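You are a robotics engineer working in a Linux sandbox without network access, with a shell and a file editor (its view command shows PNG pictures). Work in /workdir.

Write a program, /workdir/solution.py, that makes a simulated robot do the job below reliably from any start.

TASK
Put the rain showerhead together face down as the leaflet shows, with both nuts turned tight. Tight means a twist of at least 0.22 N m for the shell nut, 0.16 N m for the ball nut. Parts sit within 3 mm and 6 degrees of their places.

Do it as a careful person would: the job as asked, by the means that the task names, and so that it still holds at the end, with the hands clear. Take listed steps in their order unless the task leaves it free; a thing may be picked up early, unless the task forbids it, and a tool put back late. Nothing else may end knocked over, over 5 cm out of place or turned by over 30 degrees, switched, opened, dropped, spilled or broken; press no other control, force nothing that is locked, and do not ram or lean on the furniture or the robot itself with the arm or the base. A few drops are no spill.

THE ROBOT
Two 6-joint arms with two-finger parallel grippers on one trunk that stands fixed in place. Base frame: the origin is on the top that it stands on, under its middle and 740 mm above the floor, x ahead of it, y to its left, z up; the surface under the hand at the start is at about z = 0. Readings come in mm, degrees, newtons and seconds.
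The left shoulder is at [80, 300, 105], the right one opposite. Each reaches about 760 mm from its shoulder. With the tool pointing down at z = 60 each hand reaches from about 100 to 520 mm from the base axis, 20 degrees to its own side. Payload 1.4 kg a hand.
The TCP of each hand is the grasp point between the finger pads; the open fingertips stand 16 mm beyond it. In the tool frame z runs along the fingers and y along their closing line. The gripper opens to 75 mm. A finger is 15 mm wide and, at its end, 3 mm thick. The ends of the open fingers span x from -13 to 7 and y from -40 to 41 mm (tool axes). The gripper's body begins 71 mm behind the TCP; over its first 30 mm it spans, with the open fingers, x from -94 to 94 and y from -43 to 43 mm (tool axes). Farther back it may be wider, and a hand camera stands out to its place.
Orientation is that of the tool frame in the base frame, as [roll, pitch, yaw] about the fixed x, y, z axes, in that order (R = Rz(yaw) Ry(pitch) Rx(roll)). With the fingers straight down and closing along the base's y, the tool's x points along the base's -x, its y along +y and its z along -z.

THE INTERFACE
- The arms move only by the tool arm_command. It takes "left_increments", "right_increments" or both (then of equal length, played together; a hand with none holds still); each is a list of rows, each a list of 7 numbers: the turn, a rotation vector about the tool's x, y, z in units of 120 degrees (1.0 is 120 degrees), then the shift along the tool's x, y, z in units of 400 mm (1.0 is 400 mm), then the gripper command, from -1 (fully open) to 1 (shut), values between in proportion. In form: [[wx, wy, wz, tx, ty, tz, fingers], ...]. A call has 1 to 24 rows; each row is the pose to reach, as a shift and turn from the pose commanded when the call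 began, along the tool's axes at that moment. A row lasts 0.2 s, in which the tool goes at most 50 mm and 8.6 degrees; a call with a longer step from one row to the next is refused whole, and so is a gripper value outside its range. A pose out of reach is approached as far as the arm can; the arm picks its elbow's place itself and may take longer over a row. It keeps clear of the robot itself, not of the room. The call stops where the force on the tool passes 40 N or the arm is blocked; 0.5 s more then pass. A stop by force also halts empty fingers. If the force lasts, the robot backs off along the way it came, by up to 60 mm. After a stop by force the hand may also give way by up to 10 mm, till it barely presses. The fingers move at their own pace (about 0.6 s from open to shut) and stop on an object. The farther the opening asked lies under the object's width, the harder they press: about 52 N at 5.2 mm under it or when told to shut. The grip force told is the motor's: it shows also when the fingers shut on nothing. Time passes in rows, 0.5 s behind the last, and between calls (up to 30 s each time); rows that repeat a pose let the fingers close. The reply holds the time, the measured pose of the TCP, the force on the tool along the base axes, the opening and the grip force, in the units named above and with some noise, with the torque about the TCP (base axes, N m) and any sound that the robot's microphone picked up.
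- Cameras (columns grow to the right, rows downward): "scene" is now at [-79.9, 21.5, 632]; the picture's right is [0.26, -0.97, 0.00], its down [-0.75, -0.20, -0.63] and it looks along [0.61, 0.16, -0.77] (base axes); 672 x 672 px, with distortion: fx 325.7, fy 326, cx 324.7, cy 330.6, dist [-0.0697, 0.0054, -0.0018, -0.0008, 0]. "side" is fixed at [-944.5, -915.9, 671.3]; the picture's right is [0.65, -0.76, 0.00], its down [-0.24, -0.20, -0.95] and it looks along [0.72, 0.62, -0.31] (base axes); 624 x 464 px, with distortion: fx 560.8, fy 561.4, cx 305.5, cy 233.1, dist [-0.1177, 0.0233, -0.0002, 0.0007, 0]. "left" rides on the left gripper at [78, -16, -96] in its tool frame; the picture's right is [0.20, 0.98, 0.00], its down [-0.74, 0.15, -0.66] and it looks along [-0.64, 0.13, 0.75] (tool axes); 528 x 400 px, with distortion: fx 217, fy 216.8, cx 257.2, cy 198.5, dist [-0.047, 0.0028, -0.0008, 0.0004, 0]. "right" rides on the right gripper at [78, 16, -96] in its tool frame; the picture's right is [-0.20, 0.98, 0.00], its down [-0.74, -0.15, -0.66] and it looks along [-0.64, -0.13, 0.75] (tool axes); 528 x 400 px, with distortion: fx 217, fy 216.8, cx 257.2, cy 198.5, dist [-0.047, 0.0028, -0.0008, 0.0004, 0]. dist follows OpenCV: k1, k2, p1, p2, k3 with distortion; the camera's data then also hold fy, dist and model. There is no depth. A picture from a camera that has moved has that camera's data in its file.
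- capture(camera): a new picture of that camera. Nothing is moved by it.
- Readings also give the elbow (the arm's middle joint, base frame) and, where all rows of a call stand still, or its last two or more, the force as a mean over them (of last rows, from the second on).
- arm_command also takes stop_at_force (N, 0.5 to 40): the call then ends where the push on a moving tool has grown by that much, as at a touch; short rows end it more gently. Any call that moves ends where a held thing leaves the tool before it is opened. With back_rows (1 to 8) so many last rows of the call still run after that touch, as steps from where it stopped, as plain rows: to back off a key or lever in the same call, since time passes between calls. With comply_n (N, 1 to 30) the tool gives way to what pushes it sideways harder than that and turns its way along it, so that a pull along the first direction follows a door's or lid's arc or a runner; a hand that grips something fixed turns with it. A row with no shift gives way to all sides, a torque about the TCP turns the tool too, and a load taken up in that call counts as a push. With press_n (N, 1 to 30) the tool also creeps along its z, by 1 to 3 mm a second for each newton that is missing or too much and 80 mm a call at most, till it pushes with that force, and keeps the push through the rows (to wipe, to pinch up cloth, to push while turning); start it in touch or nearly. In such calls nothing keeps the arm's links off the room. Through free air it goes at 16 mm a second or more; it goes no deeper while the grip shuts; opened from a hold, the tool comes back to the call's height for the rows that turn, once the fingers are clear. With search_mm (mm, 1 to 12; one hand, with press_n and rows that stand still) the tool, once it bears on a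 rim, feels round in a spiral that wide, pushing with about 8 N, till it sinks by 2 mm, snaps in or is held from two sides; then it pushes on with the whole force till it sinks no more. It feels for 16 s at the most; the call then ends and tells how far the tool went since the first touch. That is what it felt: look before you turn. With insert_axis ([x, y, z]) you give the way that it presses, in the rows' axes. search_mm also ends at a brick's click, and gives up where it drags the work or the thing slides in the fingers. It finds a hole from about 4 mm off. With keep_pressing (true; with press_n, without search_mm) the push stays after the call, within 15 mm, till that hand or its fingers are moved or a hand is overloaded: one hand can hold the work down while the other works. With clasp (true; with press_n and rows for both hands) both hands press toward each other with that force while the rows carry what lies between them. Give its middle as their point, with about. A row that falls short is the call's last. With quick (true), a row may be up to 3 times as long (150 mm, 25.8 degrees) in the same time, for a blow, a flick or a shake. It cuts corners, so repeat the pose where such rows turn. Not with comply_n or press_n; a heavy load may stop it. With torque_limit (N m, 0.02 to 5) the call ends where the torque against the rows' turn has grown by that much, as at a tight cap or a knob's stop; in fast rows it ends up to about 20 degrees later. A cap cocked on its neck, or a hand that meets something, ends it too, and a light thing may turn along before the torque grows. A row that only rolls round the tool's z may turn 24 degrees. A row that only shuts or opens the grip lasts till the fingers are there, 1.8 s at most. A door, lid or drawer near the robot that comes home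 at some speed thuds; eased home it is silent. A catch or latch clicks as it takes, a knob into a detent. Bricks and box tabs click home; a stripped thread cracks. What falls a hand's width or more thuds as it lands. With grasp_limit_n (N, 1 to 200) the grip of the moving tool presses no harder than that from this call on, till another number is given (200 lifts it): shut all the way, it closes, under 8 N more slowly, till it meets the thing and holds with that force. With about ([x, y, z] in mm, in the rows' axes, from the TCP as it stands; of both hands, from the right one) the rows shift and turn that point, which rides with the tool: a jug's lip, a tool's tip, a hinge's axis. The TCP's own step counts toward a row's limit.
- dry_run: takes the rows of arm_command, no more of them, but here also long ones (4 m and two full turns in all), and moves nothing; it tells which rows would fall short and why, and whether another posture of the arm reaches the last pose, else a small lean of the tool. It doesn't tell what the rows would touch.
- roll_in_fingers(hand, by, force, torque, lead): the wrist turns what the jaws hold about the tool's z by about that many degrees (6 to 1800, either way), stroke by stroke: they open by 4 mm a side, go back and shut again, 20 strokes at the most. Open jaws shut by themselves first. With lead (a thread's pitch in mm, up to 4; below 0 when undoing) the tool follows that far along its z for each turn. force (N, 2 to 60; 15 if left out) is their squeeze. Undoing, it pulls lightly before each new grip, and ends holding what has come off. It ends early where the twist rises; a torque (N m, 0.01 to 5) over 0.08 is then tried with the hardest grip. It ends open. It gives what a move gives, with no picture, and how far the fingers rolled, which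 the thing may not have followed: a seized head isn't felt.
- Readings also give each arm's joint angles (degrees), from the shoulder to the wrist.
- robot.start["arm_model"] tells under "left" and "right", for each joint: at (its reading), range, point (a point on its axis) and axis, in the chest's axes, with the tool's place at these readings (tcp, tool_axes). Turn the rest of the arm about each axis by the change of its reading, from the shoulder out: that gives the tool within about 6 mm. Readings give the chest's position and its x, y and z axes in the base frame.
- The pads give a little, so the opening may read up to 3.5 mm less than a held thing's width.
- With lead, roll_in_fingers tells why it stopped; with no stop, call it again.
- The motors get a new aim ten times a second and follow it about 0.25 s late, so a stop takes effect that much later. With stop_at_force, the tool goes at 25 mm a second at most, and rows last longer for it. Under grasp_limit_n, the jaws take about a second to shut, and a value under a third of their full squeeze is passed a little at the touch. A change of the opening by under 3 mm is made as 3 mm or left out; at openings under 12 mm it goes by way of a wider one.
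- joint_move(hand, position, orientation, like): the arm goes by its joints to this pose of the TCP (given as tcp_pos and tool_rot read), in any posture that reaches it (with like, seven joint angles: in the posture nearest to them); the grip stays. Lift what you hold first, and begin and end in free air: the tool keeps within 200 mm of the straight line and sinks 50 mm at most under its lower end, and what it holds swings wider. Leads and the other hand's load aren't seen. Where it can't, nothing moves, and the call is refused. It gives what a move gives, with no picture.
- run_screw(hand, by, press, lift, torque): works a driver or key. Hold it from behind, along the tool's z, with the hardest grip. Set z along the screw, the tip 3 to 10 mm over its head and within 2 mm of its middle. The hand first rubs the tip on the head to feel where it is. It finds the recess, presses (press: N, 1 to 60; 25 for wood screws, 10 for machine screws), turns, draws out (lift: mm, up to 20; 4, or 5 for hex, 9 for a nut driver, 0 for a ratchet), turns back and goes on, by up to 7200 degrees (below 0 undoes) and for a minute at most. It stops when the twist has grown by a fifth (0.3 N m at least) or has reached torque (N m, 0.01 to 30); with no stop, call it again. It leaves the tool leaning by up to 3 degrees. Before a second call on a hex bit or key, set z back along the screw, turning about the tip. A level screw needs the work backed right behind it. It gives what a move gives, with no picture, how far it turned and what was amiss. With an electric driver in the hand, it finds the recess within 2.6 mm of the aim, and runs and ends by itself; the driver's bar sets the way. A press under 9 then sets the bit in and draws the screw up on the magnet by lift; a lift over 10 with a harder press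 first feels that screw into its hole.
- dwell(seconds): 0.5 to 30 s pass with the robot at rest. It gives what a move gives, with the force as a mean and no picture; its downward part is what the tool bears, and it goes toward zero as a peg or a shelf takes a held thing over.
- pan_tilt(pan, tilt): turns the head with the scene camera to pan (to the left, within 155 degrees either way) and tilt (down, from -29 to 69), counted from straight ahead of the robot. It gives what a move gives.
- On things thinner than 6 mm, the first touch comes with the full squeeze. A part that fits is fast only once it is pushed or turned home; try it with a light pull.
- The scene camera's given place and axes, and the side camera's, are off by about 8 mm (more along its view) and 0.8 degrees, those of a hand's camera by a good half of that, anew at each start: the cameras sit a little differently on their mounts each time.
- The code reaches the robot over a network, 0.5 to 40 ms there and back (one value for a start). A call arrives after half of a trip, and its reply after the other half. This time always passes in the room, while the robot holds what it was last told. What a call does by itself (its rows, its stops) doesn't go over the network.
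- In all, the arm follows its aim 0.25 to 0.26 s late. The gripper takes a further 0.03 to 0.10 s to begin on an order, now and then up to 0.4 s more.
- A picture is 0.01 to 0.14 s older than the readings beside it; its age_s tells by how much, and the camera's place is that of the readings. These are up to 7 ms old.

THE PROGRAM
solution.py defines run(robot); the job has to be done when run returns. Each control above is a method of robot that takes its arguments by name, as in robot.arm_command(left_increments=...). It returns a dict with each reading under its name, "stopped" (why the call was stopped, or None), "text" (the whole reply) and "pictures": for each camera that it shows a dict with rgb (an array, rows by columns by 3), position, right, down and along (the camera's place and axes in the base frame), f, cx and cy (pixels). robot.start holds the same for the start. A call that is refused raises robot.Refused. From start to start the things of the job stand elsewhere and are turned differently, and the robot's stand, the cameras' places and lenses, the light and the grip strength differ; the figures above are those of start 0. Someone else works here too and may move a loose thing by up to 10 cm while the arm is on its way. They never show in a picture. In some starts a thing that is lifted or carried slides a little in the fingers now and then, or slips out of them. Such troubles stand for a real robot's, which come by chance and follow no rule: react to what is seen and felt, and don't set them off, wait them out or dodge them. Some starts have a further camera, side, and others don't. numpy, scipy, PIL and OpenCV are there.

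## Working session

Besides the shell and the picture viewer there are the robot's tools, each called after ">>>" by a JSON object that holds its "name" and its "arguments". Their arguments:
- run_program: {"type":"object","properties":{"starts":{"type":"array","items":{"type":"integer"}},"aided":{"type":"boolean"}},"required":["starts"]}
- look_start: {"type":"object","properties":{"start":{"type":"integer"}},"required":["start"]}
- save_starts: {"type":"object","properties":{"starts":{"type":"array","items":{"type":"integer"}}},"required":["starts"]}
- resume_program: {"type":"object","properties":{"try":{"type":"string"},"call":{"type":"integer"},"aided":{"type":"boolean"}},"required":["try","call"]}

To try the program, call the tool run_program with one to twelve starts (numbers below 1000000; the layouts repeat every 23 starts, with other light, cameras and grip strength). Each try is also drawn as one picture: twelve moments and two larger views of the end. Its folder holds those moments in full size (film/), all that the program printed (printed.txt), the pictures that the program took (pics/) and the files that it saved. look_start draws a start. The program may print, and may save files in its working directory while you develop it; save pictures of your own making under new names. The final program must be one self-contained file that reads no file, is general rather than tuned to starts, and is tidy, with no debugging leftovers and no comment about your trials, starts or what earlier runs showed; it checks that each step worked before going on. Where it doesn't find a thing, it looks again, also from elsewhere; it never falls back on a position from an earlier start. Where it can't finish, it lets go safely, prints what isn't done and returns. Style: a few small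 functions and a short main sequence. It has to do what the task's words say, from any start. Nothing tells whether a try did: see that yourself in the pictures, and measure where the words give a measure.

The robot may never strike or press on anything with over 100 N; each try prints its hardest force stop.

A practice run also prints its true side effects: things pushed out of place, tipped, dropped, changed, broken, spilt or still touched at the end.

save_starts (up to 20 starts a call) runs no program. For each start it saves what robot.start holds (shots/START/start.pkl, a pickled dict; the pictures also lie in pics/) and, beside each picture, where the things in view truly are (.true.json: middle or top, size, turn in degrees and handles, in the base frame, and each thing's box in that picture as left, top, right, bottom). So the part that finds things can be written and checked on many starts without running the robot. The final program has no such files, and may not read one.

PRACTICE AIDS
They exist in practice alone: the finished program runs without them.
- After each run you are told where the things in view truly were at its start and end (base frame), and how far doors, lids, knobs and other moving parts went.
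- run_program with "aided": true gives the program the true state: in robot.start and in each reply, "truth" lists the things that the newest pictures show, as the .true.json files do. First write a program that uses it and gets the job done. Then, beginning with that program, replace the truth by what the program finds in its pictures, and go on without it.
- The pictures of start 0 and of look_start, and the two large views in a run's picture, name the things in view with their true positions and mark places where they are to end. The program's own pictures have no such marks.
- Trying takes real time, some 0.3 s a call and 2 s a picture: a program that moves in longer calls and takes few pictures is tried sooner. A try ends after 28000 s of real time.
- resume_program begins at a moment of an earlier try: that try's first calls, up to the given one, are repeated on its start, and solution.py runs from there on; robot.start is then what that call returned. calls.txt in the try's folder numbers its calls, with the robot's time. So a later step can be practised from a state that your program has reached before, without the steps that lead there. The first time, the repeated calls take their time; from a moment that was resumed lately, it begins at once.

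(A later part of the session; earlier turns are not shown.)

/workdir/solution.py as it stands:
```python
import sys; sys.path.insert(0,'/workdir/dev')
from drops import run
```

```bash
cd /workdir && cat src/h_assembly.py
```

```text
from g_handling import *

# ---------------------------------------------------------------- assembly

# The height of a part's underside where it meets its place, where it is let go and where it is home,
# the part that it is centred on there, how far from the axis that is, and a nut's torque.
Step = namedtuple("Step", "name mouth release seat host beside torque", defaults=("face plate", 0, 0))
STEPS = [
    Step("jet ring", 76, 6.5, 3),
    *[Step("nozzle pad", 9, 3, 3, beside=48)] * 6,
    Step("spreader disc", 75, 11.5, 11.5),
    Step("stem seal", 76, 74, 26),
    Step("back shell", 55.5, 13.5, 13.5),
    Step("shell nut", 76, 54.5, 48.5, torque=0.22),
    Step("flow limiter", 76, 68, 68),
    Step("ball seat", 80, 76, 76, "flow limiter"),
    Step("ball joint", 86, 82, 82, "ball seat"),
    Step("ball nut", 121, 72, 67, "ball joint", torque=0.16),
    Step("inlet strainer", 121, 113, 113, "ball joint"),
]


def place_at(world, step, turned, height):
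    """The pose of a step's part with its underside at that height."""
    T = world.plate.pose() @ upright(UP * height, turned) @ pose([step.beside, 0, 0])
    host = next(part for part in world.parts if part.name == step.host)
    if host is not world.plate and height > step.mouth - 30:
        T[:2, 3] = apply(host.pose(), UP * host.shape.height)[:2]
    return T


def free_turns(world, step):
    if step.beside:
        taken = [bearing(part.T[:3, 3]) for part in world.done if part.name == step.name]
        return [turned for turned in range(0, 360, 60) if all(abs(wrap(turned - other)) > 30 for other in taken)]
    return range(0, 360, SHAPES[step.name].period or 20)


def placing_cost(arm, part, held, step, turned):
    """How awkward it is to bring a part, held like this, to its place. Beside the stem, hand and view have to clear it."""
    world, costs = arm.world, []
    view = [(30, 6 * arm.inward, -20, 14), (50, 10 * arm.inward, -50, 10)]
    balls = np.vstack([gripper_balls(12, arm.inward), gripper_balls(26, arm.inward), view])
    for height in (step.mouth + 15, step.seat):
        T = place_at(world, step, turned, height) @ inverse(held)
        centres = apply(inverse(world.plate.pose()) @ T, balls[:, :3])
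        overlap = np.maximum(balls[:, 3] + 5 - np.maximum(norm(centres[:, :2]) - 13, centres[:, 2] - 76), 0) * bool(step.beside)
        costs.append(awkwardness(arm, T, 30, [part, *world.assembly()]) + 15 * overlap[:-2].max() + 2 * overlap[-2:].max())
    return max(costs)


def best_turn(arm, part, held, step):
    """The cost and the turn on the plate at which a part, held like this, is best brought to its place."""
    return min((placing_cost(arm, part, held, step, turned), turned) for turned in free_turns(arm.world, step))


def fetch(part, step):
    """Takes the part in a grasp that suits its place, by way of a handier spot if need be; gives the arm."""
    for limit in (75, 100, 130):
        grasp = choose_grasp(part, (15, 25, 0, 35, -10), lambda arm, held: best_turn(arm, part, held, step)[0])
        if grasp.cost < limit:
            return pick(part, grasp)
        put_aside(part)
    raise Trouble(f"there is no way to hold the {part.name}")


def watch(helper, height):
    """Points the idle hand's camera, past its open fingers, at the work and at what the other hand holds to it."""
    world, held = helper.world, other_arm(helper).load
    centre = world.plate.position() * [1, 1, 0]
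    points = apply(held.pose(), held.shape.points) if held else circle(22, height)[:, :3] + centre

    def view(distance, direction):
        eye = centre - heading(direction * helper.inward) * distance + UP * (128 + 0.4 * height)
        T = pointing(eye, (direction - 36) * helper.inward, 38) @ pose(-helper.camera.T[:3, 3])
        cramped = 10 * max(25 - helper.room(helper.joints_to(T), 75), 0) + awkwardness(helper, T, 75)
        return distance + cramped - 200 * world.in_sight(points, eye).mean(), T

    helper.fingers = -1.0
    helper.travel(min((view(*each) for each in product(range(220, 381, 20), (70, 85, 100, 115))), key=lambda each: each[0])[1])


def look_at_work(arm, distance=0.3):
    """Looks with both hands at the work, which may have shifted about that far, and at what is held to it."""
    world, held = arm.world, [arm.load] * bool(arm.load)
    jostled(world, distance)
    seen = arm.look(world.plate, *world.done)
    if held:
        check_load(arm)
    if not set(seen + other_arm(arm).look(world.plate, *world.done, *held)) - set(held):
        if distance > 5:
            jostled(world, 35)
            raise Trouble("the work is not where it was")
        look_at_work(arm, 8)


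def insert(arm, step, turned):
    """Brings the held part to the mouth of its place and a little way in."""
    world, part = arm.world, arm.load
    depth, hover = min(step.mouth - step.release, 7), 6 if step.beside else 4
    enough = max(0.4 * depth, 1.15)
    for attempt in range(7):
        if attempt and arm.gap < 20 and overhang(arm) < enough:
            raise Trouble(f"the {part.name} sits too high in the fingers")
        if placing_cost(arm, part, part.T, step, turned) > 140:
            raise Trouble(f"the {part.name} has turned in the fingers")
        arm.poise(*holding(arm, place_at(world, step, turned, step.mouth)), hover, 3)
        look_at_work(arm)
        aside = pose(heading(144 * attempt) * 0.8 * (attempt > 1))
        T, point = holding(arm, aside @ place_at(world, step, turned, step.mouth))
        arm.poise(T, point, hover, 0.25)
        felt = -arm.dip(T, point, beyond=depth + 2)
        if felt < 0.6 * depth:
            felt = -arm.press(T, point, 6)
        part.loosen([0.3, 0.3, 0.5, 1.5, 1.5, 1])
        look_at_work(arm, 0.7)
        T = part.seen_from(world.plate)[0]
        if felt > enough and step.mouth - T[2, 3] > 0.6 * depth - 1.2 and tilt(T) < 8:
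            return
    raise Trouble(f"the {part.name} would not go in")


def slide_home(arm, step, turned):
    """Takes the held part down to where it is let go."""
    def at(height):
        return holding(arm, place_at(arm.world, step, turned, height))

    if arm.height_over(*at(step.release)) > 18:
        arm.straight(at(step.release + 11)[0], 8, free=False)
        look_at_work(arm, 1.5)
    for force in (7, 11, 15):
        if arm.height_over(*at(step.release)) > 1:
            arm.straight(at(step.release)[0], 5, free=False)
        if arm.press(*at(step.release), force) < 1.5:
            return
        arm.load.loosen([0.3, 0.3, 0.5, 1, 1, 1])
        look_at_work(arm, 1.5)


def nearest_place(step, T, height):
    """Counted from the plate: the step's place that is nearest to T, at that height."""
    turned = bearing(T[:3, 0])
    return upright(UP * height, turned - wrap(turned, 60)) @ pose([step.beside, 0, 0])


def misfit(part, step):
    """How far the part is beside its place, how far over its seat and how far askew."""
    T = part.seen_from(part.world.plate)[0]
    place = nearest_place(step, T, step.seat)
    return norm((T - place)[:2, 3]), (T - place)[2, 3], norm(difference(place, T)[3:]) if part.shape.period else tilt(T)


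def has_entered(part, step):
    beside, above, _ = misfit(part, step)
    return part.known and beside < 3.5 and tilt(part.pose()) < 15 and above < step.mouth - step.seat - (step.name != "stem seal")


def is_home(part, step):
    beside, above, askew = misfit(part, step)
    return part.known and beside < 3 and abs(above) < 2.2 and askew < 5.5


def is_stuck(part, step):
    """Whether a part has stopped short of its seat, or of the height from which it is pushed or screwed there."""
    if step.torque or step.name == "stem seal":
        return misfit(part, step)[1] > step.release - step.seat + 2.2
    return not is_home(part, step)


def resting_places(world, step):
    """Counted from the plate: where a step's part may be, at home or stuck on its way, level or cocked."""
    shape, turns = SHAPES[step.name], free_turns(world, step) if step.beside else [0]
    for height, turned in product(np.arange(step.seat, step.mouth + 2, 3), turns):
        level = nearest_place(step, upright(0, turned), height)
        yield level
        for angle, count, lowest in ((9, 4, step.seat + 5), (24, 8, max(step.mouth - 9, step.seat + 5))):
            for k in range(count if height > lowest and not shape.period else 0):
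                yield level @ pose(shape.middle, turn(heading(360 * k / count) * angle)) @ pose(-shape.middle)


def foot_shows(arm):
    """From 0 to 1: how well the hand's newest picture shows the brass foot of the stem."""
    T = arm.world.plate.seen_from(arm.camera)[0]
    foot = apply(T @ upright(0, bearing(inverse(T)[:3, 3])), circle(13, 6.5, span=90)[:, :3])
    return arm.picture.likeness("brass", arm.picture.project(foot)[None]).mean()


def find_in_place(part, step):
    """Looks in the hands' newest pictures for the part: where it was let go, at its place and on the way there."""
    world = part.world

    def fits(T):
        sigmas = np.array([0.6, 0.6, 0.8, 1.5, 1.5, 16 if part.shape.period == 60 else 1.5])
        part.reset(T, sigmas * (1 + tilt(T) / 12), world.plate)
        return [(arm, found) for arm in world.arms for found in [world.match(arm.picture, arm.camera, part)] if found]

    def merit(T):
        finds = [found for _, found in fits(T)]
        agreeing = sum(found.good * (found.agreement - found.surprise / 150) * len(found.marks) for found in finds)
        return agreeing / (10 + sum(len(found.marks) for found in finds)) - tilt(T) / 250

    places = [*resting_places(world, step), *[part.T] * (part.known and part.parent is world.plate)]
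    if part.name == "jet ring" and sum(map(foot_shows, world.arms)) > 0.8:    # its empty recess looks much like it
        places = [T for T in places if T[2, 3] > step.seat + 10]
    part.known = True
    best = max(places, key=merit)
    if merit(best) < 0.43:
        part.forget()
        raise Trouble(f"the {part.name} is not at its place")
    for arm, found in fits(best):
        if found.good:
            world.learn(part, arm.camera, found.T, found.information, found.tug)


def inspect(arm, part, step):
    """Backs off from a part on the plate and sees where it has come to rest."""
    arm.rise(part.position()[2] + part.shape.height + 35)
    look_at_work(arm, 1.5)
    find_in_place(part, step)


def put_on(part, step):
    world = part.world
    arm = fetch(part, step)
    turned = best_turn(arm, part, part.T, step)[1]
    arm.travel(holding(arm, place_at(world, step, turned, max(step.mouth + 15, 30 if step.beside else 90)))[0])
    watch(other_arm(arm), step.mouth)
    world.plate.loosen([0, 0, 0, 0, 0, 12 * (len(world.done) < 2)])
    look_at_work(arm, 1)
    insert(arm, step, turned)
    if step.mouth - step.release > 2:
        slide_home(arm, step, turned)
    let_go(arm, world.plate)
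    inspect(arm, part, step)


def ease_home(part, step):
    """Takes hold again of a part that has stuck on its way, and brings it down."""
    grasp = choose_grasp(part, (15, 25, 0), lambda arm, held: 0)
    if not grasp.arm:
        raise Trouble(f"the {part.name} is out of reach")
    arm = take_hold(part, grasp)
    watch(other_arm(arm), step.mouth)
    look_at_work(arm, 1.5)
    slide_home(arm, step, bearing(nearest_place(step, part.seen_from(part.world.plate)[0], 0)[:3, 0]))
    let_go(arm, part.world.plate)
    inspect(arm, part, step)


def over_stem(arm, twist, height):
    """The tool pose that points straight down the stem, with the fingertips at that height."""
    centre = arm.world.plate.position() * [1, 1, 0]
    return pointing(centre + UP * height, bearing(centre - arm.base) + twist) @ pose(-TIP)


def come_over_stem(world, gap, twist, height):
    """Brings the nearer hand over the stem, with the fingers that far apart, and gives it."""
    arm = min(world.arms, key=lambda arm: norm((arm.position() - world.plate.position())[:2]))
    rest(other_arm(arm))
    arm.rise(height + 15)
    arm.fingers = 1 - gap / 37.5
    arm.travel(over_stem(arm, twist, height))
    return arm


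def push_seal(seal, step):
    """Pushes the tight seal down the stem with a fingertip on either side."""
    arm = come_over_stem(seal.world, 29, 0, 95)
    watch(other_arm(arm), step.mouth)
    for force in (22, 30):
        look_at_work(arm, 1)
        arm.poise(over_stem(arm, 0, seal.T[2, 3] + 8), TIP, 5, 0.5)
        T = over_stem(arm, 0, step.seat + 8)
        arm.straight(T, 5, free=False)
        left = arm.press(T, TIP, force)
        seal.reset(pose(UP * (step.seat + max(left, 0))), [0.3, 0.3, 2, 3, 3, 0], seal.parent)
        if left < 1:
            break
    arm.open(50)
    inspect(arm, seal, step)


def turning(arm, twist, height):
    """The joint angles on the way round the stem to that twist."""
    start = wrap(bearing(-arm.pose()[:3, 0]) - bearing(arm.world.plate.position() - arm.base))
    return [arm.joints_to(over_stem(arm, each, height)) for each in np.linspace(start, twist, int(abs(twist - start) / 10) + 2)]


def wring(arm, twist, height, force):
    """Turns the hand round the stem while it presses down; gives the torque that it meets."""
    path = turning(arm, twist, height)
    arm.bear_down(path, force)
    return (path[-1] - arm.q)[5] * STIFFNESS[5] - WRIST_DRAG


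def screw(nut, step):
    """Turns the nut home and tight, stroke by stroke. Pressed on the table, the work holds against it."""
    world, grip, torques = nut.world, GRIPS[nut.name], [0]
    arm = come_over_stem(world, grip.width + grip.play, 0, step.mouth + 10)
    for force in [12] * 9 + [20] * 3:
        arm.follow(turning(arm, 100, max(nut.T[2, 3] + grip.height + 7, apply(arm.pose(), TIP)[2])))
        jostled(world, 2.5)
        if not arm.look(nut, *world.done):
            raise Trouble(f"the {nut.name} is out of sight")
        close_on(arm, nut, bearing(world.plate.position() - arm.base) + 100, 0)
        for twist in (35, -30, -100):
            if min(torques[-2:]) < step.torque:
                torques.append(wring(arm, twist, nut.T[2, 3] + grip.height, force))
        arm.relax()
        arm.open(grip.width + grip.play)
        nut.reset(pose(UP * max(nut.T[2, 3] - 0.7, step.seat)), [0.2, 0.2, 0.7, 0.5, 0.5, 0], world.plate)
        if min(torques[-2:]) >= step.torque:
            arm.rise(step.mouth + 30)
            arm.follow(turning(arm, 0, step.mouth + 15))
            watch(other_arm(arm), step.mouth)
            jostled(world, 5)
            return inspect(arm, nut, step)
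    raise Trouble(f"the {nut.name} does not get tight")


def next_part(world, step):
    return min((part for part in world.parts if part.name == step.name and part not in world.done),
               key=lambda part: (not part.known, norm(part.position() - WORK_SPOT)))


def fit(part, step):
    world = part.world
    make_ready(part)
    if not has_entered(part, step):
        put_on(part, step)
    elif is_stuck(part, step):
        ease_home(part, step)
    if has_entered(part, step) and not is_stuck(part, step):
        if part.name == "stem seal":
            push_seal(part, step)
        elif step.torque:
            screw(part, step)
    if not is_home(part, step):
        raise Trouble(f"the {part.name} does not sit right")
    seat = upright(UP * step.seat, bearing(part.T[:3, 0])) @ pose([step.beside, 0, 0])
    part.assume(world.plate, seat, [0.4, 0.4 + step.beside, 0.3, 0.5, 0.5, ANY])
    world.done.append(part)
    if part.name == "back shell":
        world.plate.shape = face_plate(covered=True)


def set_up(world):
    """Clears the work spot and brings the face plate there."""
    plate = world.plate
    make_ready(plate)
    if norm(plate.position() - WORK_SPOT) > (55 if world.done else 30) and not any("nut" in part.name for part in world.assembly()):
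        for part in world.parts[1:]:
            if not part.parent and norm(part.position() - WORK_SPOT) < 95 + part.shape.radius:
                make_ready(part)
                put_aside(part)
        move(plate, {arm: (0, WORK_SPOT) for arm in world.arms})


def empty_hand(arm, step):
    """Leaves what the hand holds on its place or on the table, and withdraws."""
    world = arm.world
    if arm.load and not grips(arm, arm.load):
        arm.load.forget()
        arm.load = None
    if arm.load and arm.load.name == step.name and has_entered(arm.load, step):
        let_go(arm, world.plate)
    if not arm.load:
        arm.open(arm.gap + 12)
    arm.rise(160 if norm((arm.position() - world.plate.position())[:2]) < 80 else 70)
    if arm.load:
        set_down(arm, free_spot(arm, arm.load)[1])
    rest(arm)


def empty_hands(world, step):
    """Gives whether both hands are empty and clear. One that can't get away tries again after the other."""
    waiting = sorted(world.arms, key=lambda arm: bool(arm.load))
    for arm in waiting * 3:
        with suppress(Trouble):
            if arm in waiting:
                empty_hand(arm, step)
                waiting.remove(arm)
    return not waiting


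def recover(world, step):
    """Empties both hands and finds whatever has gone astray."""
    if not empty_hands(world, step):
        raise Trouble("the hands are not clear")
    if world.done:
        world.head.pan(0)
        world.head.look(max(world.assembly(), key=lambda part: part.shape.radius + min(part.position()[2], 20)))
    scan_from_head(world)
    lost = [part for part in world.assembly() + world.missing()
            if part.name == step.name and part not in world.done and norm((part.position() - world.plate.position())[:2]) < 100]
    if lost and world.plate.known and norm(world.plate.position() - WORK_SPOT) < 80:
        for arm in world.arms:
            watch(arm, step.mouth)
        with suppress(Trouble):
            look_at_work(arm, 2)
            find_in_place(lost[0], step)
    search(world)


def carry_out(world, step):
    for attempt in range(9):
        try:
            if attempt:
                recover(world, step)
            if world.table is None:
                survey(world)
            set_up(world)
            fit(next_part(world, step), step)
            return True
        except (Trouble, world.head.robot.Refused) as trouble:
            print(f"{step.name}: {trouble}")
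    return False


def run(robot):
    world = World()
    world.head = Head(world, robot)
    world.arms = [Arm(world, robot, hand) for hand in BASES]
    for index, step in enumerate(STEPS):
        if not carry_out(world, step):
            print("Not fitted:", ", ".join(step.name for step in STEPS[index:]))
            break
    if not empty_hands(world, step):
        print("The hands are not clear.")
```

```bash
cd /workdir && cat dev/ed.py dev/drops.py dev/build.py dev/full.py && grep -n "has_fallen" -r src dev/*.py | head -40
```

```text
def sub(f,a,b):
    f='/workdir/'+f; s=open(f).read(); assert s.count(a)==1,(f,a,s.count(a)); open(f,'w').write(s.replace(a,b))
def between(f,a,b,new):
    "replaces from the start of a up to the start of b (or the end)"
    f='/workdir/'+f; s=open(f).read(); i=s.index(a); j=s.index(b,i+1) if b else len(s); open(f,'w').write(s[:i]+new+s[j:])
"practice: lets parts fall on the way to the plate and takes pictures of how they lie"
from h import *
S=module(); globals().update({k:v for k,v in vars(S).items() if k[0]!='_' and k!='run'})
def drop(w,name,rng):
    step=next(s for s in STEPS if s.name==name); part=next_part(w,step)
    arm=S.fetch(part,step); turned=best_turn(arm,part,part.T,step)[1]
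    rows=arm.rows; follow=arm.follow; st=dict(k=0,at=999)
    def fo(path,*a,**k):
        far=[i for i,q in enumerate(path) if norm((arm.pose_at(q)[:3,3]-WORK_SPOT)[:2])>60]
        st.update(k=0,at=rng.integers(1,max(far,default=3)+2)); arm.rows=ro; return follow(path,*a,**k)
    def ro(aims):
        d=rows(aims)
        for row in d[arm.hand+'_increments']:
            st['k']+=1
            if st['k']>st['at']: row[6]=arm.fingers=1-(GRIPS[name].width+4)/37.5
        return d
    arm.follow=fo
    try: arm.travel(holding(arm,place_at(w,step,turned,max(step.mouth+15,90)).dot(np.eye(4)) if step.host=='face plate' else upright(WORK_SPOT+UP*(step.mouth+15),bearing(w.plate.T[:3,0])+turned))[0])
    except Trouble: pass
    del arm.follow,arm.rows
    arm.open(); arm.load=None; part.forget(); S.empty_hands(w,step)
    return part,step
def run(robot):
    r=hook(S,robot); w=G.w=World(); w.head=Head(w,r); w.arms=[Arm(w,r,h) for h in BASES]; rng=np.random.default_rng(int(os.getcwd().split('start')[-1].split('/')[-1]))
    for i,s in enumerate(STEPS): STEPS[i]=s._replace(host='face plate')
    for k in range(3):
        try:
            if k: S.recover(w,STEPS[0])
            if w.table is None: S.survey(w)
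            set_up(w); break
        except Trouble: pass
    for name in ('ball joint','inlet strainer','flow limiter','ball nut','spreader disc'):
        dropped=False; step=next(s for s in STEPS if s.name==name); part=next_part(w,step)
        for k in range(5):
            try:
                if k: S.recover(w,step)
                S.make_ready(part)
                if not dropped:
                    drop(w,name,rng); dropped=True; w.head.pan(5); w.head.look(); t=true(part); say('LANDED',name,t and str((t['centre'],t['tilt']))); continue
                if tilt(part.pose())>3: S.put_aside(part)
                say('RESULT',k,cmp(part)); break
            except Trouble as e: say('TROUBLE',str(e))
            except Exception: say(traceback.format_exc())
    S.empty_hands(w,step)
"writes the self-contained solution.py; with 'full' the traced one"
import sys,re
sys.path.insert(0,'/workdir/dev')
if sys.argv[1:]: text=f"import sys; sys.path.insert(0,'/workdir/dev')\nfrom {sys.argv[1]} import run\n"
else:
    from h import source
    text=source()
open('/workdir/solution.py','w').write(text)
"whole job with tracing; dev/ck.txt names a checkpoint to go on from"
from h import *
S=module()
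def run(robot):
    r=hook(S,robot); ck=open('/workdir/dev/ck.txt').read().strip(); co=S.carry_out; t0=time.time()
    def c(w,step):
        G.w=w; checkpoint(w,step.name); return co(w,step)
    S.carry_out=c
    try:
        if ck:
            ck,*n=ck.split(); w=restore('/workdir/runs/'+ck)
            for step in S.STEPS[len(w.done):][:int(n[0]) if n else 99]:
                if not c(w,step): break
        else: S.run(r)
        r.pan_tilt(pan=0,tilt=60); r.capture(camera='scene')
    except Exception: say(traceback.format_exc())
    for p in G.w.parts[1:] if hasattr(G,'w') else []: say('END',p,p in G.w.done,rel(p))
    say('TIME real',time.time()-t0,'cpu',time.process_time())
src/g_handling.py:36:    if part.has_fallen():
src/g_handling.py:55:        twists = np.arange(-105, 106, 15) + part.has_fallen() * wrap(bearing(part.pose()[:3, 2]) - bearing(way), 15)
src/g_handling.py:63:    best = Grasp(200 + 50 * part.has_fallen(), 0, 0, None)
src/g_handling.py:126:    part.upset = part.has_fallen()
src/g_handling.py:234:    stances, angles = [], (0, 12, 90, 104) if part.has_fallen() else (0,)
src/g_handling.py:244:    part, was_fallen = arm.load, arm.load.has_fallen()
src/g_handling.py:319:    grasp = choose_grasp(part, LEANS + (-30, -36) * part.has_fallen(), later)
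src/g_handling.py:338:            if part.has_fallen():
src/d_world.py:90:    def has_fallen(self):
dev/plan2.py:13:def ex(p): p.upset=p.has_fallen()
```

```bash
cd /workdir && cat dev/h.py dev/exd.py dev/exv.py dev/sm.py dev/T; ls dev/dumps 2>/dev/null | head -5; ls dumps | head -80; df -h . | tail -1
```

```text
"dev harness: tracing, truth comparison, checkpoints"
import os; os.environ['OMP_NUM_THREADS']=os.environ['OPENBLAS_NUM_THREADS']='1'
import sys,pickle,time,glob,traceback,types,numpy as np,cv2
sys.path[:0]=['/workdir/dev']
from rec import Rec
cv2.setNumThreads(1)
np.set_printoptions(precision=1,suppress=True,linewidth=200)
def source():
    import re
    return '\n'.join(re.sub(r'^from [a-z]_\w+ import \*\n','',open(f).read(),flags=re.M) for f in sorted(glob.glob('/workdir/src/?_*.py')))
def module(text=None):
    S=types.ModuleType('S'); sys.modules['S']=S; text=text or source(); f=os.path.abspath('S.py') if 'runs' in os.getcwd() else '/tmp/S.py'
    open(f,'w').write(text); exec(compile(text,f,'exec'),S.__dict__); return S
G=types.SimpleNamespace(depth=0,r=None,f=None,clock=0,truth={})
def say(*a):
    print(f'{G.r.n:4d}{G.clock:5.0f} '+' '*G.depth+' '.join(map(short,a)),file=G.f,flush=True)
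def short(a):
    if isinstance(a,np.ndarray): return str(a[:3,3] if a.shape==(4,4) else a if a.size<10 else '..')
    if isinstance(a,float): return f'{a:.2f}'
    if hasattr(a,'mouth'): return a.name.replace(' ','_')
    if isinstance(a,(tuple,list)): return '('+','.join(map(short,a[:5]))+')'
    if hasattr(a,'hand'): return a.hand[0].upper()
    if hasattr(a,'name') and isinstance(a.name,str): return a.name.replace(' ','_')
    return str(a) if isinstance(a,(str,int,bool,type(None),np.bool_,np.integer)) else '.'
def trace(owner,name,before=False,extra=None):
    fn=getattr(owner,name,None)
    if fn is None: return
    def w(*a,**k):
        if before: say('>'+name,*a,*k.values())
        G.depth+=1; n=G.r.n
        try: r=fn(*a,**k)
        except Exception as e:
            G.depth-=1
            if not getattr(e,'told',0): say('!'+name,repr(e)); e.told=1
            raise
        G.depth-=1
        if not before or r is not None or extra: say(name,*([] if before else [*a,*k.values()]),'=',r,f'[{G.r.n-n}]',*(extra(*a,**k) if extra else []))
        return r
    setattr(owner,name,w)
def true(part):
    T=[t for t in G.r.truth or [] if t['name']==part.name]
    if not T: return None
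    c=part.pose()[:3]@np.r_[part.shape.middle,1]; return min(T,key=lambda t:np.linalg.norm(c-t['centre']))
def cmp(part):
    t=true(part); c=part.pose()[:3]@np.r_[part.shape.middle,1]; tilt=np.degrees(np.arccos(min(1,part.pose()[2,2])))
    return f"{part.name}: est {c} tilt {tilt:.1f}"+(f" true {np.array(t['centre']).astype(int)} y{t['yaw']:.0f} t{t['tilt']}" if t else '')
def rel(part):
    t,p=true(part),true(part.world.plate)
    if not(t and p): return 'no truth'
    return f"TRUE r {np.linalg.norm(np.subtract(t['centre'],p['centre'])[:2]):.1f} z {t['foot_top_z']} y{t['yaw']:.0f} t{t['tilt']} plate {p['centre'][:2]} y{p['yaw']:.0f}"
def hook(S,robot):
    r=G.r=Rec(robot); G.f=open('trace.txt','w'); G.S=S
    call=S.Arm.call
    def c(s,control,**k):
        G.reply=rep=call(s,control,**k); G.clock=rep['clock']
        for l in rep['text'].split('\n'):
            if not l.startswith(('left_','right_','clock','chest','head','left joints','right joints','stops so far')): say('TEXT',l)
        return rep
    S.Arm.call=c
    follow=S.Arm.follow
    def fo(s,path,free=True,**k):
        q0,a0=s.q,s.aim; res=follow(s,path,free,**k)
        r.note('move',dict(hand=s.hand,q0=q0,a0=a0,path=np.array(path),aim=s.aim,q=s.q,free=free,load=s.load and s.load.name)); return res
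    S.Arm.follow=fo
    match=S.World.match; G.ms=[]
    def m(s,pic,cam,part,*a,**k):
        f=match(s,pic,cam,part,*a,**k)
        if f: G.ms.append((part,f))
        return f
    S.World.match=m
    observe=S.World.observe
    def o(s,pic,cam,parts,*a,**k):
        G.ms=[]; seen=observe(s,pic,cam,parts,*a,**k)
        if parts: say('look',cam.parent if hasattr(cam.parent,'hand') else 'S',*[f"{'' if p in seen else '#'}{p.name.split()[0][:2]}{p.name.split()[1][:4]}:{f.agreement:.2f}/{f.surprise:.0f}"+(f'/c{f.colour:.1f}' if f.colour<.8 else '') for p,f in G.ms])
        r.note('seen',[(p.name,p in seen,f.T,f.marks.astype(np.float32),f.agreement) for p,f in G.ms]); return seen
    S.World.observe=o
    trace(S.Arm,'poise',extra=lambda s,T,p,*a,**k:[s.wrist_correction(T,p)[1]])
    trace(S.Arm,'dip',extra=lambda s,T,p,*a,**k:[s.wrist_correction(T,p)[1],np.array(G.reply[s.hand+'_wrist_force']),cmp(s.load) if s.load else ''])
    trace(S.Arm,'press',extra=lambda s,T,p,*a,**k:[s.wrist_correction(T,p)[1],cmp(s.load) if s.load else ''])
    trace(S.Arm,'shut',extra=lambda s,f:[s.gap,G.reply[s.hand+'_gripper_force']])
    trace(S.Arm,'travel',extra=lambda s,T:[s.position()-T[:3,3]])
    for n in 'take_hold ease_home set_down insert slide_home push_seal fit screw move survey search drag_nearer recover inspect examine'.split(): trace(S,n,True)
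    for n in 'choose_grasp'.split(): trace(S,n)
    trace(S,'find_in_place',extra=lambda p,s:[S.misfit(p,s),rel(p)])
    trace(S,'wring',extra=lambda a,*_:['Mz',G.reply[a.hand+'_moment'][2],'tip',S.apply(a.pose(),S.TIP),a.gap,rel(a.world.assembly()[-1])])
    cl=S.check_load
    def ck(arm):
        G.ms=[]; T=arm.load.T; cl(arm); say('load',*[f"{'' if f.good else '#'}{f.agreement:.2f}/{f.surprise:.0f}/{len(f.marks)}" for p,f in G.ms],S.difference(T,arm.load.T))
        r.note('seen',[(p.name,f.good,f.T,f.marks.astype(np.float32),f.agreement) for p,f in G.ms[-1:]])
    S.check_load=ck
    forget=S.Part.forget
    def fg(p):
        if sys._getframe(1).f_code.co_name in('doubted','find_in_place'): say('FORGET',cmp(p)); checkpoint(p.world,'dump',True)
        forget(p)
    S.Part.forget=fg
    trace(S,'watch',extra=lambda a,h:[a.camera.position()-a.world.plate.position()])
    adopt=S.adopt
    def ad(eye,p,T,f):
        adopt(eye,p,T,f); L=sys._getframe(1).f_locals
        if 'weights' in L: say('LIES',cmp(p),*[f"t{S.tilt(L['poses'][i]):.0f}d{S.bearing(L['poses'][i][:3,2]):.0f}:{L['weights'][i]:.0f}" for i in np.argsort(-L['weights'])[:6]])
    S.adopt=ad
    disc=S.discover
    def d(eye,*a,**k):
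        m=eye.world.missing(); disc(eye,*a,**k); r.note('cam',eye.camera.pose())
        for p in m:
            if p.known: say('FOUND',cmp(p))
    S.discover=d
    return r
def checkpoint(world,tag='',pics=False):
    class P(pickle.Pickler):
        def persistent_id(s,o): return 'robot' if o is G.r else 'none' if isinstance(o,G.S.Picture) and not pics else ('shape',[k for k,v in G.S.SHAPES.items() if v is o][0]) if isinstance(o,G.S.Shape) and any(v is o for v in G.S.SHAPES.values()) else None
    P(open(f'{"dump" if pics else "ck"}_{G.r.n}.pkl','wb')).dump(world); say('CHECKPOINT',G.r.n,tag)
def restore(f):
    class U(pickle.Unpickler):
        def persistent_load(s,i): return G.r if i=='robot' else None if i=='none' else sys.modules['S'].SHAPES[i[1]]
    if G.r: G.r.n=int(f.split('_')[-1][:-4])
    return U(open(f,'rb')).load()
def aided_world(S,r):
    w=S.World(); arms=[S.Arm(w,r,h) for h in S.BASES]; T=list(r.truth)
    def more():
        for t in r.truth:
            if not any(u['name']==t['name'] and (t['name']!='nozzle pad' or S.norm(np.subtract(u['centre'],t['centre']))<40) for u in T): T.append(t)
    for a in arms: a.set_aim(a.q-[0,4,0,0,0,0]); S.calibrate_mount(a); more()
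    for a in arms: S.rest(a); a.look(); more()
    for t in T:
        p=S.Part(w,t['name']); p.known=True; w.parts.append(p); p.reset(S.upright(np.array(t['centre'])*[1,1,0],t['yaw']),[1,1,.1,.05,.05,2])
        if t['name']=='face plate': w.plate=p
    for a in arms:
        for az,tw,lean,rad in ((40,-40,5,230),(25,50,20,260),(-15,20,0,230),(10,-50,20,280)):
            a.travel(S.pointing(a.base+S.heading(az*a.inward)*rad+S.UP*140,(az+tw)*a.inward,lean))
            a.look(*sorted([p for p in w.parts if S.norm(p.position()-a.camera.position())<480],key=lambda p:(p.shape.colour in(None,'black'),S.norm(p.position()-a.camera.position()))))
        S.rest(a); say(a,a.errors[0],a.parent.T[:3,3]-a.base)
    return w
def refresh(part):
    t=[t for t in G.r.truth if t['name']==part.name]
    if t and np.linalg.norm(np.subtract(t[0]['centre'][:2],part.position()[:2]))>15: part.reset(G.S.upright(np.array(t[0]['centre'])*[1,1,0],t[0]['yaw']),[1,1,.1,.05,.05,2]); say('refreshed',part)
"dumps the worlds at each view of examine: exd.py RUN_startS"
from replay import *
run='/workdir/runs/'+sys.argv[1]
text=open(run+'/S.py').read(); import re
text=re.sub(r'\n( +)(finds = \[try_at\(arm, part, T)',r'\n\1DUMP(arm, part, poses)\n\1\2',text)
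S=module(text); r=Replay(run); S.print=lambda *a:0
init=S.Picture.__init__
def pi(s,d): init(s,d); s.n=d['n']
S.Picture.__init__=pi
S.DUMP=lambda *a:dump(S,r,run,'examine',a)
import h; h.module=lambda:S
import drops
drops.hook=lambda S,robot:robot; drops.say=lambda *a:0; G.r=r
os.makedirs('/tmp/'+sys.argv[1],exist_ok=True); os.chdir('/tmp/'+sys.argv[1])
try: drops.run(r)
except End: pass
print(sys.argv[1],r.n,'of',max(r.C))
"exv.py start:n ... : examine views, plain and with the best fit"
from replay import *
import see
from plot import grid
S=see.S; ims=[]
ev=lambda f:(f.agreement-f.surprise/150-.4)*len(f.marks) if f and f.colour>.5 else 0
for a in sys.argv[1:]:
    s,n=a.split(':'); fs=[f for f in sorted(glob.glob(f'/workdir/dumps/examine_{os.environ.get("R","051")}_start{s}_*')) if int(f[-8:-4])<=int(n)][-2:]
    for f in fs:
        (arm,part,poses),truth=undump(f); F=[S.try_at(arm,part,T,5) for T in poses]; b=max(range(len(F)),key=lambda i:ev(F[i])); fd=F[b]
        foc=[(0,0,S.inverse(arm.camera.pose())@poses[0],np.vstack([S.circle(part.shape.extent,z) for z in (0,part.shape.height)]))]
        for d in ([],[(0,1,fd.T,fd.marks)] if fd else []): ims.append(see.crop(arm.picture,d,foc,170,float(os.environ.get('P',1))))
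        cv2.putText(ims[-2],f'{s}:{f[-8:-4]}',(2,12),0,.45,(0,255,255)); cv2.putText(ims[-1],f't{S.tilt(poses[b]):.0f} d{S.bearing(poses[b][:3,2]):.0f} {ev(fd):.0f}',(2,12),0,.45,(0,255,255))
cv2.imwrite('/workdir/m1.png',grid(ims,8))
"summary of traced runs"
import sys,re,glob
for d in sorted(sum([glob.glob(f'/workdir/runs/{a}' if '_' in a else f'/workdir/runs/{a}_start*') for a in sys.argv[1:]],[])):
    L=open(d+'/trace.txt').read().split('\n'); E=[l for l in L if ' END ' in l]
    print('==',d[14:],'done',sum('True' in l for l in E),*[l for l in L if 'TIME' in l])
    step=''; tries=[]
    for l in L:
        if '>insert' in l: tries.append([l.split()[4].split('_')[1][:4],0]); on=1
        elif tries and on and re.search(r'slide_home|inspect|!',l): on=0
        elif tries and on and ' dip ' in l: tries[-1][1]+=1
        if re.search(r' !|TEXT|Error|>ease',l): print('  ',' '.join(l.split())[:190])
    print('   tries',' '.join(f'{a}{b}' for a,b in tries))
#!/bin/bash
# T RUN a b [width]
awk -v a=$2 -v b=$3 '$1>=a && $1<=b' /workdir/runs/$(echo $1 | sed 's/_/_start/')/trace.txt | grep -v "END\|${X:-poise}" | sed 's/ = None//; s/  */ /g; s/\[ /[/g' | cut -c1-${4:-200}; echo
bias_044_start13.pkl
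bias_044_start4.pkl
bias_044_start5.pkl
bias_044_start7.pkl
bias_045_start10.pkl
bias_045_start11.pkl
bias_045_start12.pkl
bias_045_start15.pkl
bias_045_start16.pkl
bias_045_start19.pkl
bias_045_start21.pkl
bias_045_start6.pkl
bias_045_start8.pkl
bias_045_start9.pkl
bias_046_start17.pkl
bias_046_start18.pkl
bias_046_start20.pkl
bias_046_start21.pkl
bias_046_start22.pkl
bias_046_start3.pkl
bias_046_start33.pkl
bias_046_start37.pkl
bias_046_start38.pkl
bias_046_start39.pkl
examine_051_start1_0151.pkl
examine_051_start1_0153.pkl
examine_051_start1_0172.pkl
examine_051_start1_0174.pkl
examine_051_start1_0202.pkl
examine_051_start1_0204.pkl
examine_051_start1_0234.pkl
examine_051_start1_0236.pkl
examine_051_start1_0256.pkl
examine_051_start1_0258.pkl
examine_051_start1_0293.pkl
examine_051_start1_0295.pkl
examine_051_start1_0418.pkl
examine_051_start1_0420.pkl
examine_051_start1_0455.pkl
examine_051_start1_0473.pkl
examine_051_start1_0511.pkl
examine_051_start1_0513.pkl
examine_051_start2_0127.pkl
examine_051_start2_0133.pkl
examine_051_start2_0207.pkl
examine_051_start2_0225.pkl
examine_051_start2_0264.pkl
examine_051_start2_0266.pkl
examine_051_start2_0289.pkl
examine_051_start2_0291.pkl
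examine_051_start2_0310.pkl
examine_051_start2_0312.pkl
examine_051_start2_0347.pkl
examine_051_start2_0358.pkl
examine_051_start2_0389.pkl
examine_051_start2_0391.pkl
examine_051_start2_0410.pkl
examine_051_start2_0412.pkl
examine_051_start2_0434.pkl
examine_051_start2_0436.pkl
examine_051_start2_0470.pkl
examine_051_start2_0472.pkl
examine_051_start4_0164.pkl
examine_051_start4_0166.pkl
examine_051_start4_0245.pkl
examine_051_start4_0248.pkl
examine_051_start4_0380.pkl
examine_051_start4_0382.pkl
examine_051_start4_0404.pkl
examine_051_start4_0406.pkl
examine_051_start4_0425.pkl
examine_051_start4_0427.pkl
examine_051_start4_0457.pkl
examine_051_start4_0459.pkl
examine_051_start4_0474.pkl
examine_051_start4_0476.pkl
examine_051_start4_0577.pkl
examine_051_start4_0579.pkl
examine_051_start4_0597.pkl
examine_051_start4_0599.pkl
/dev/vda        252G   14G   68G  17% /
```

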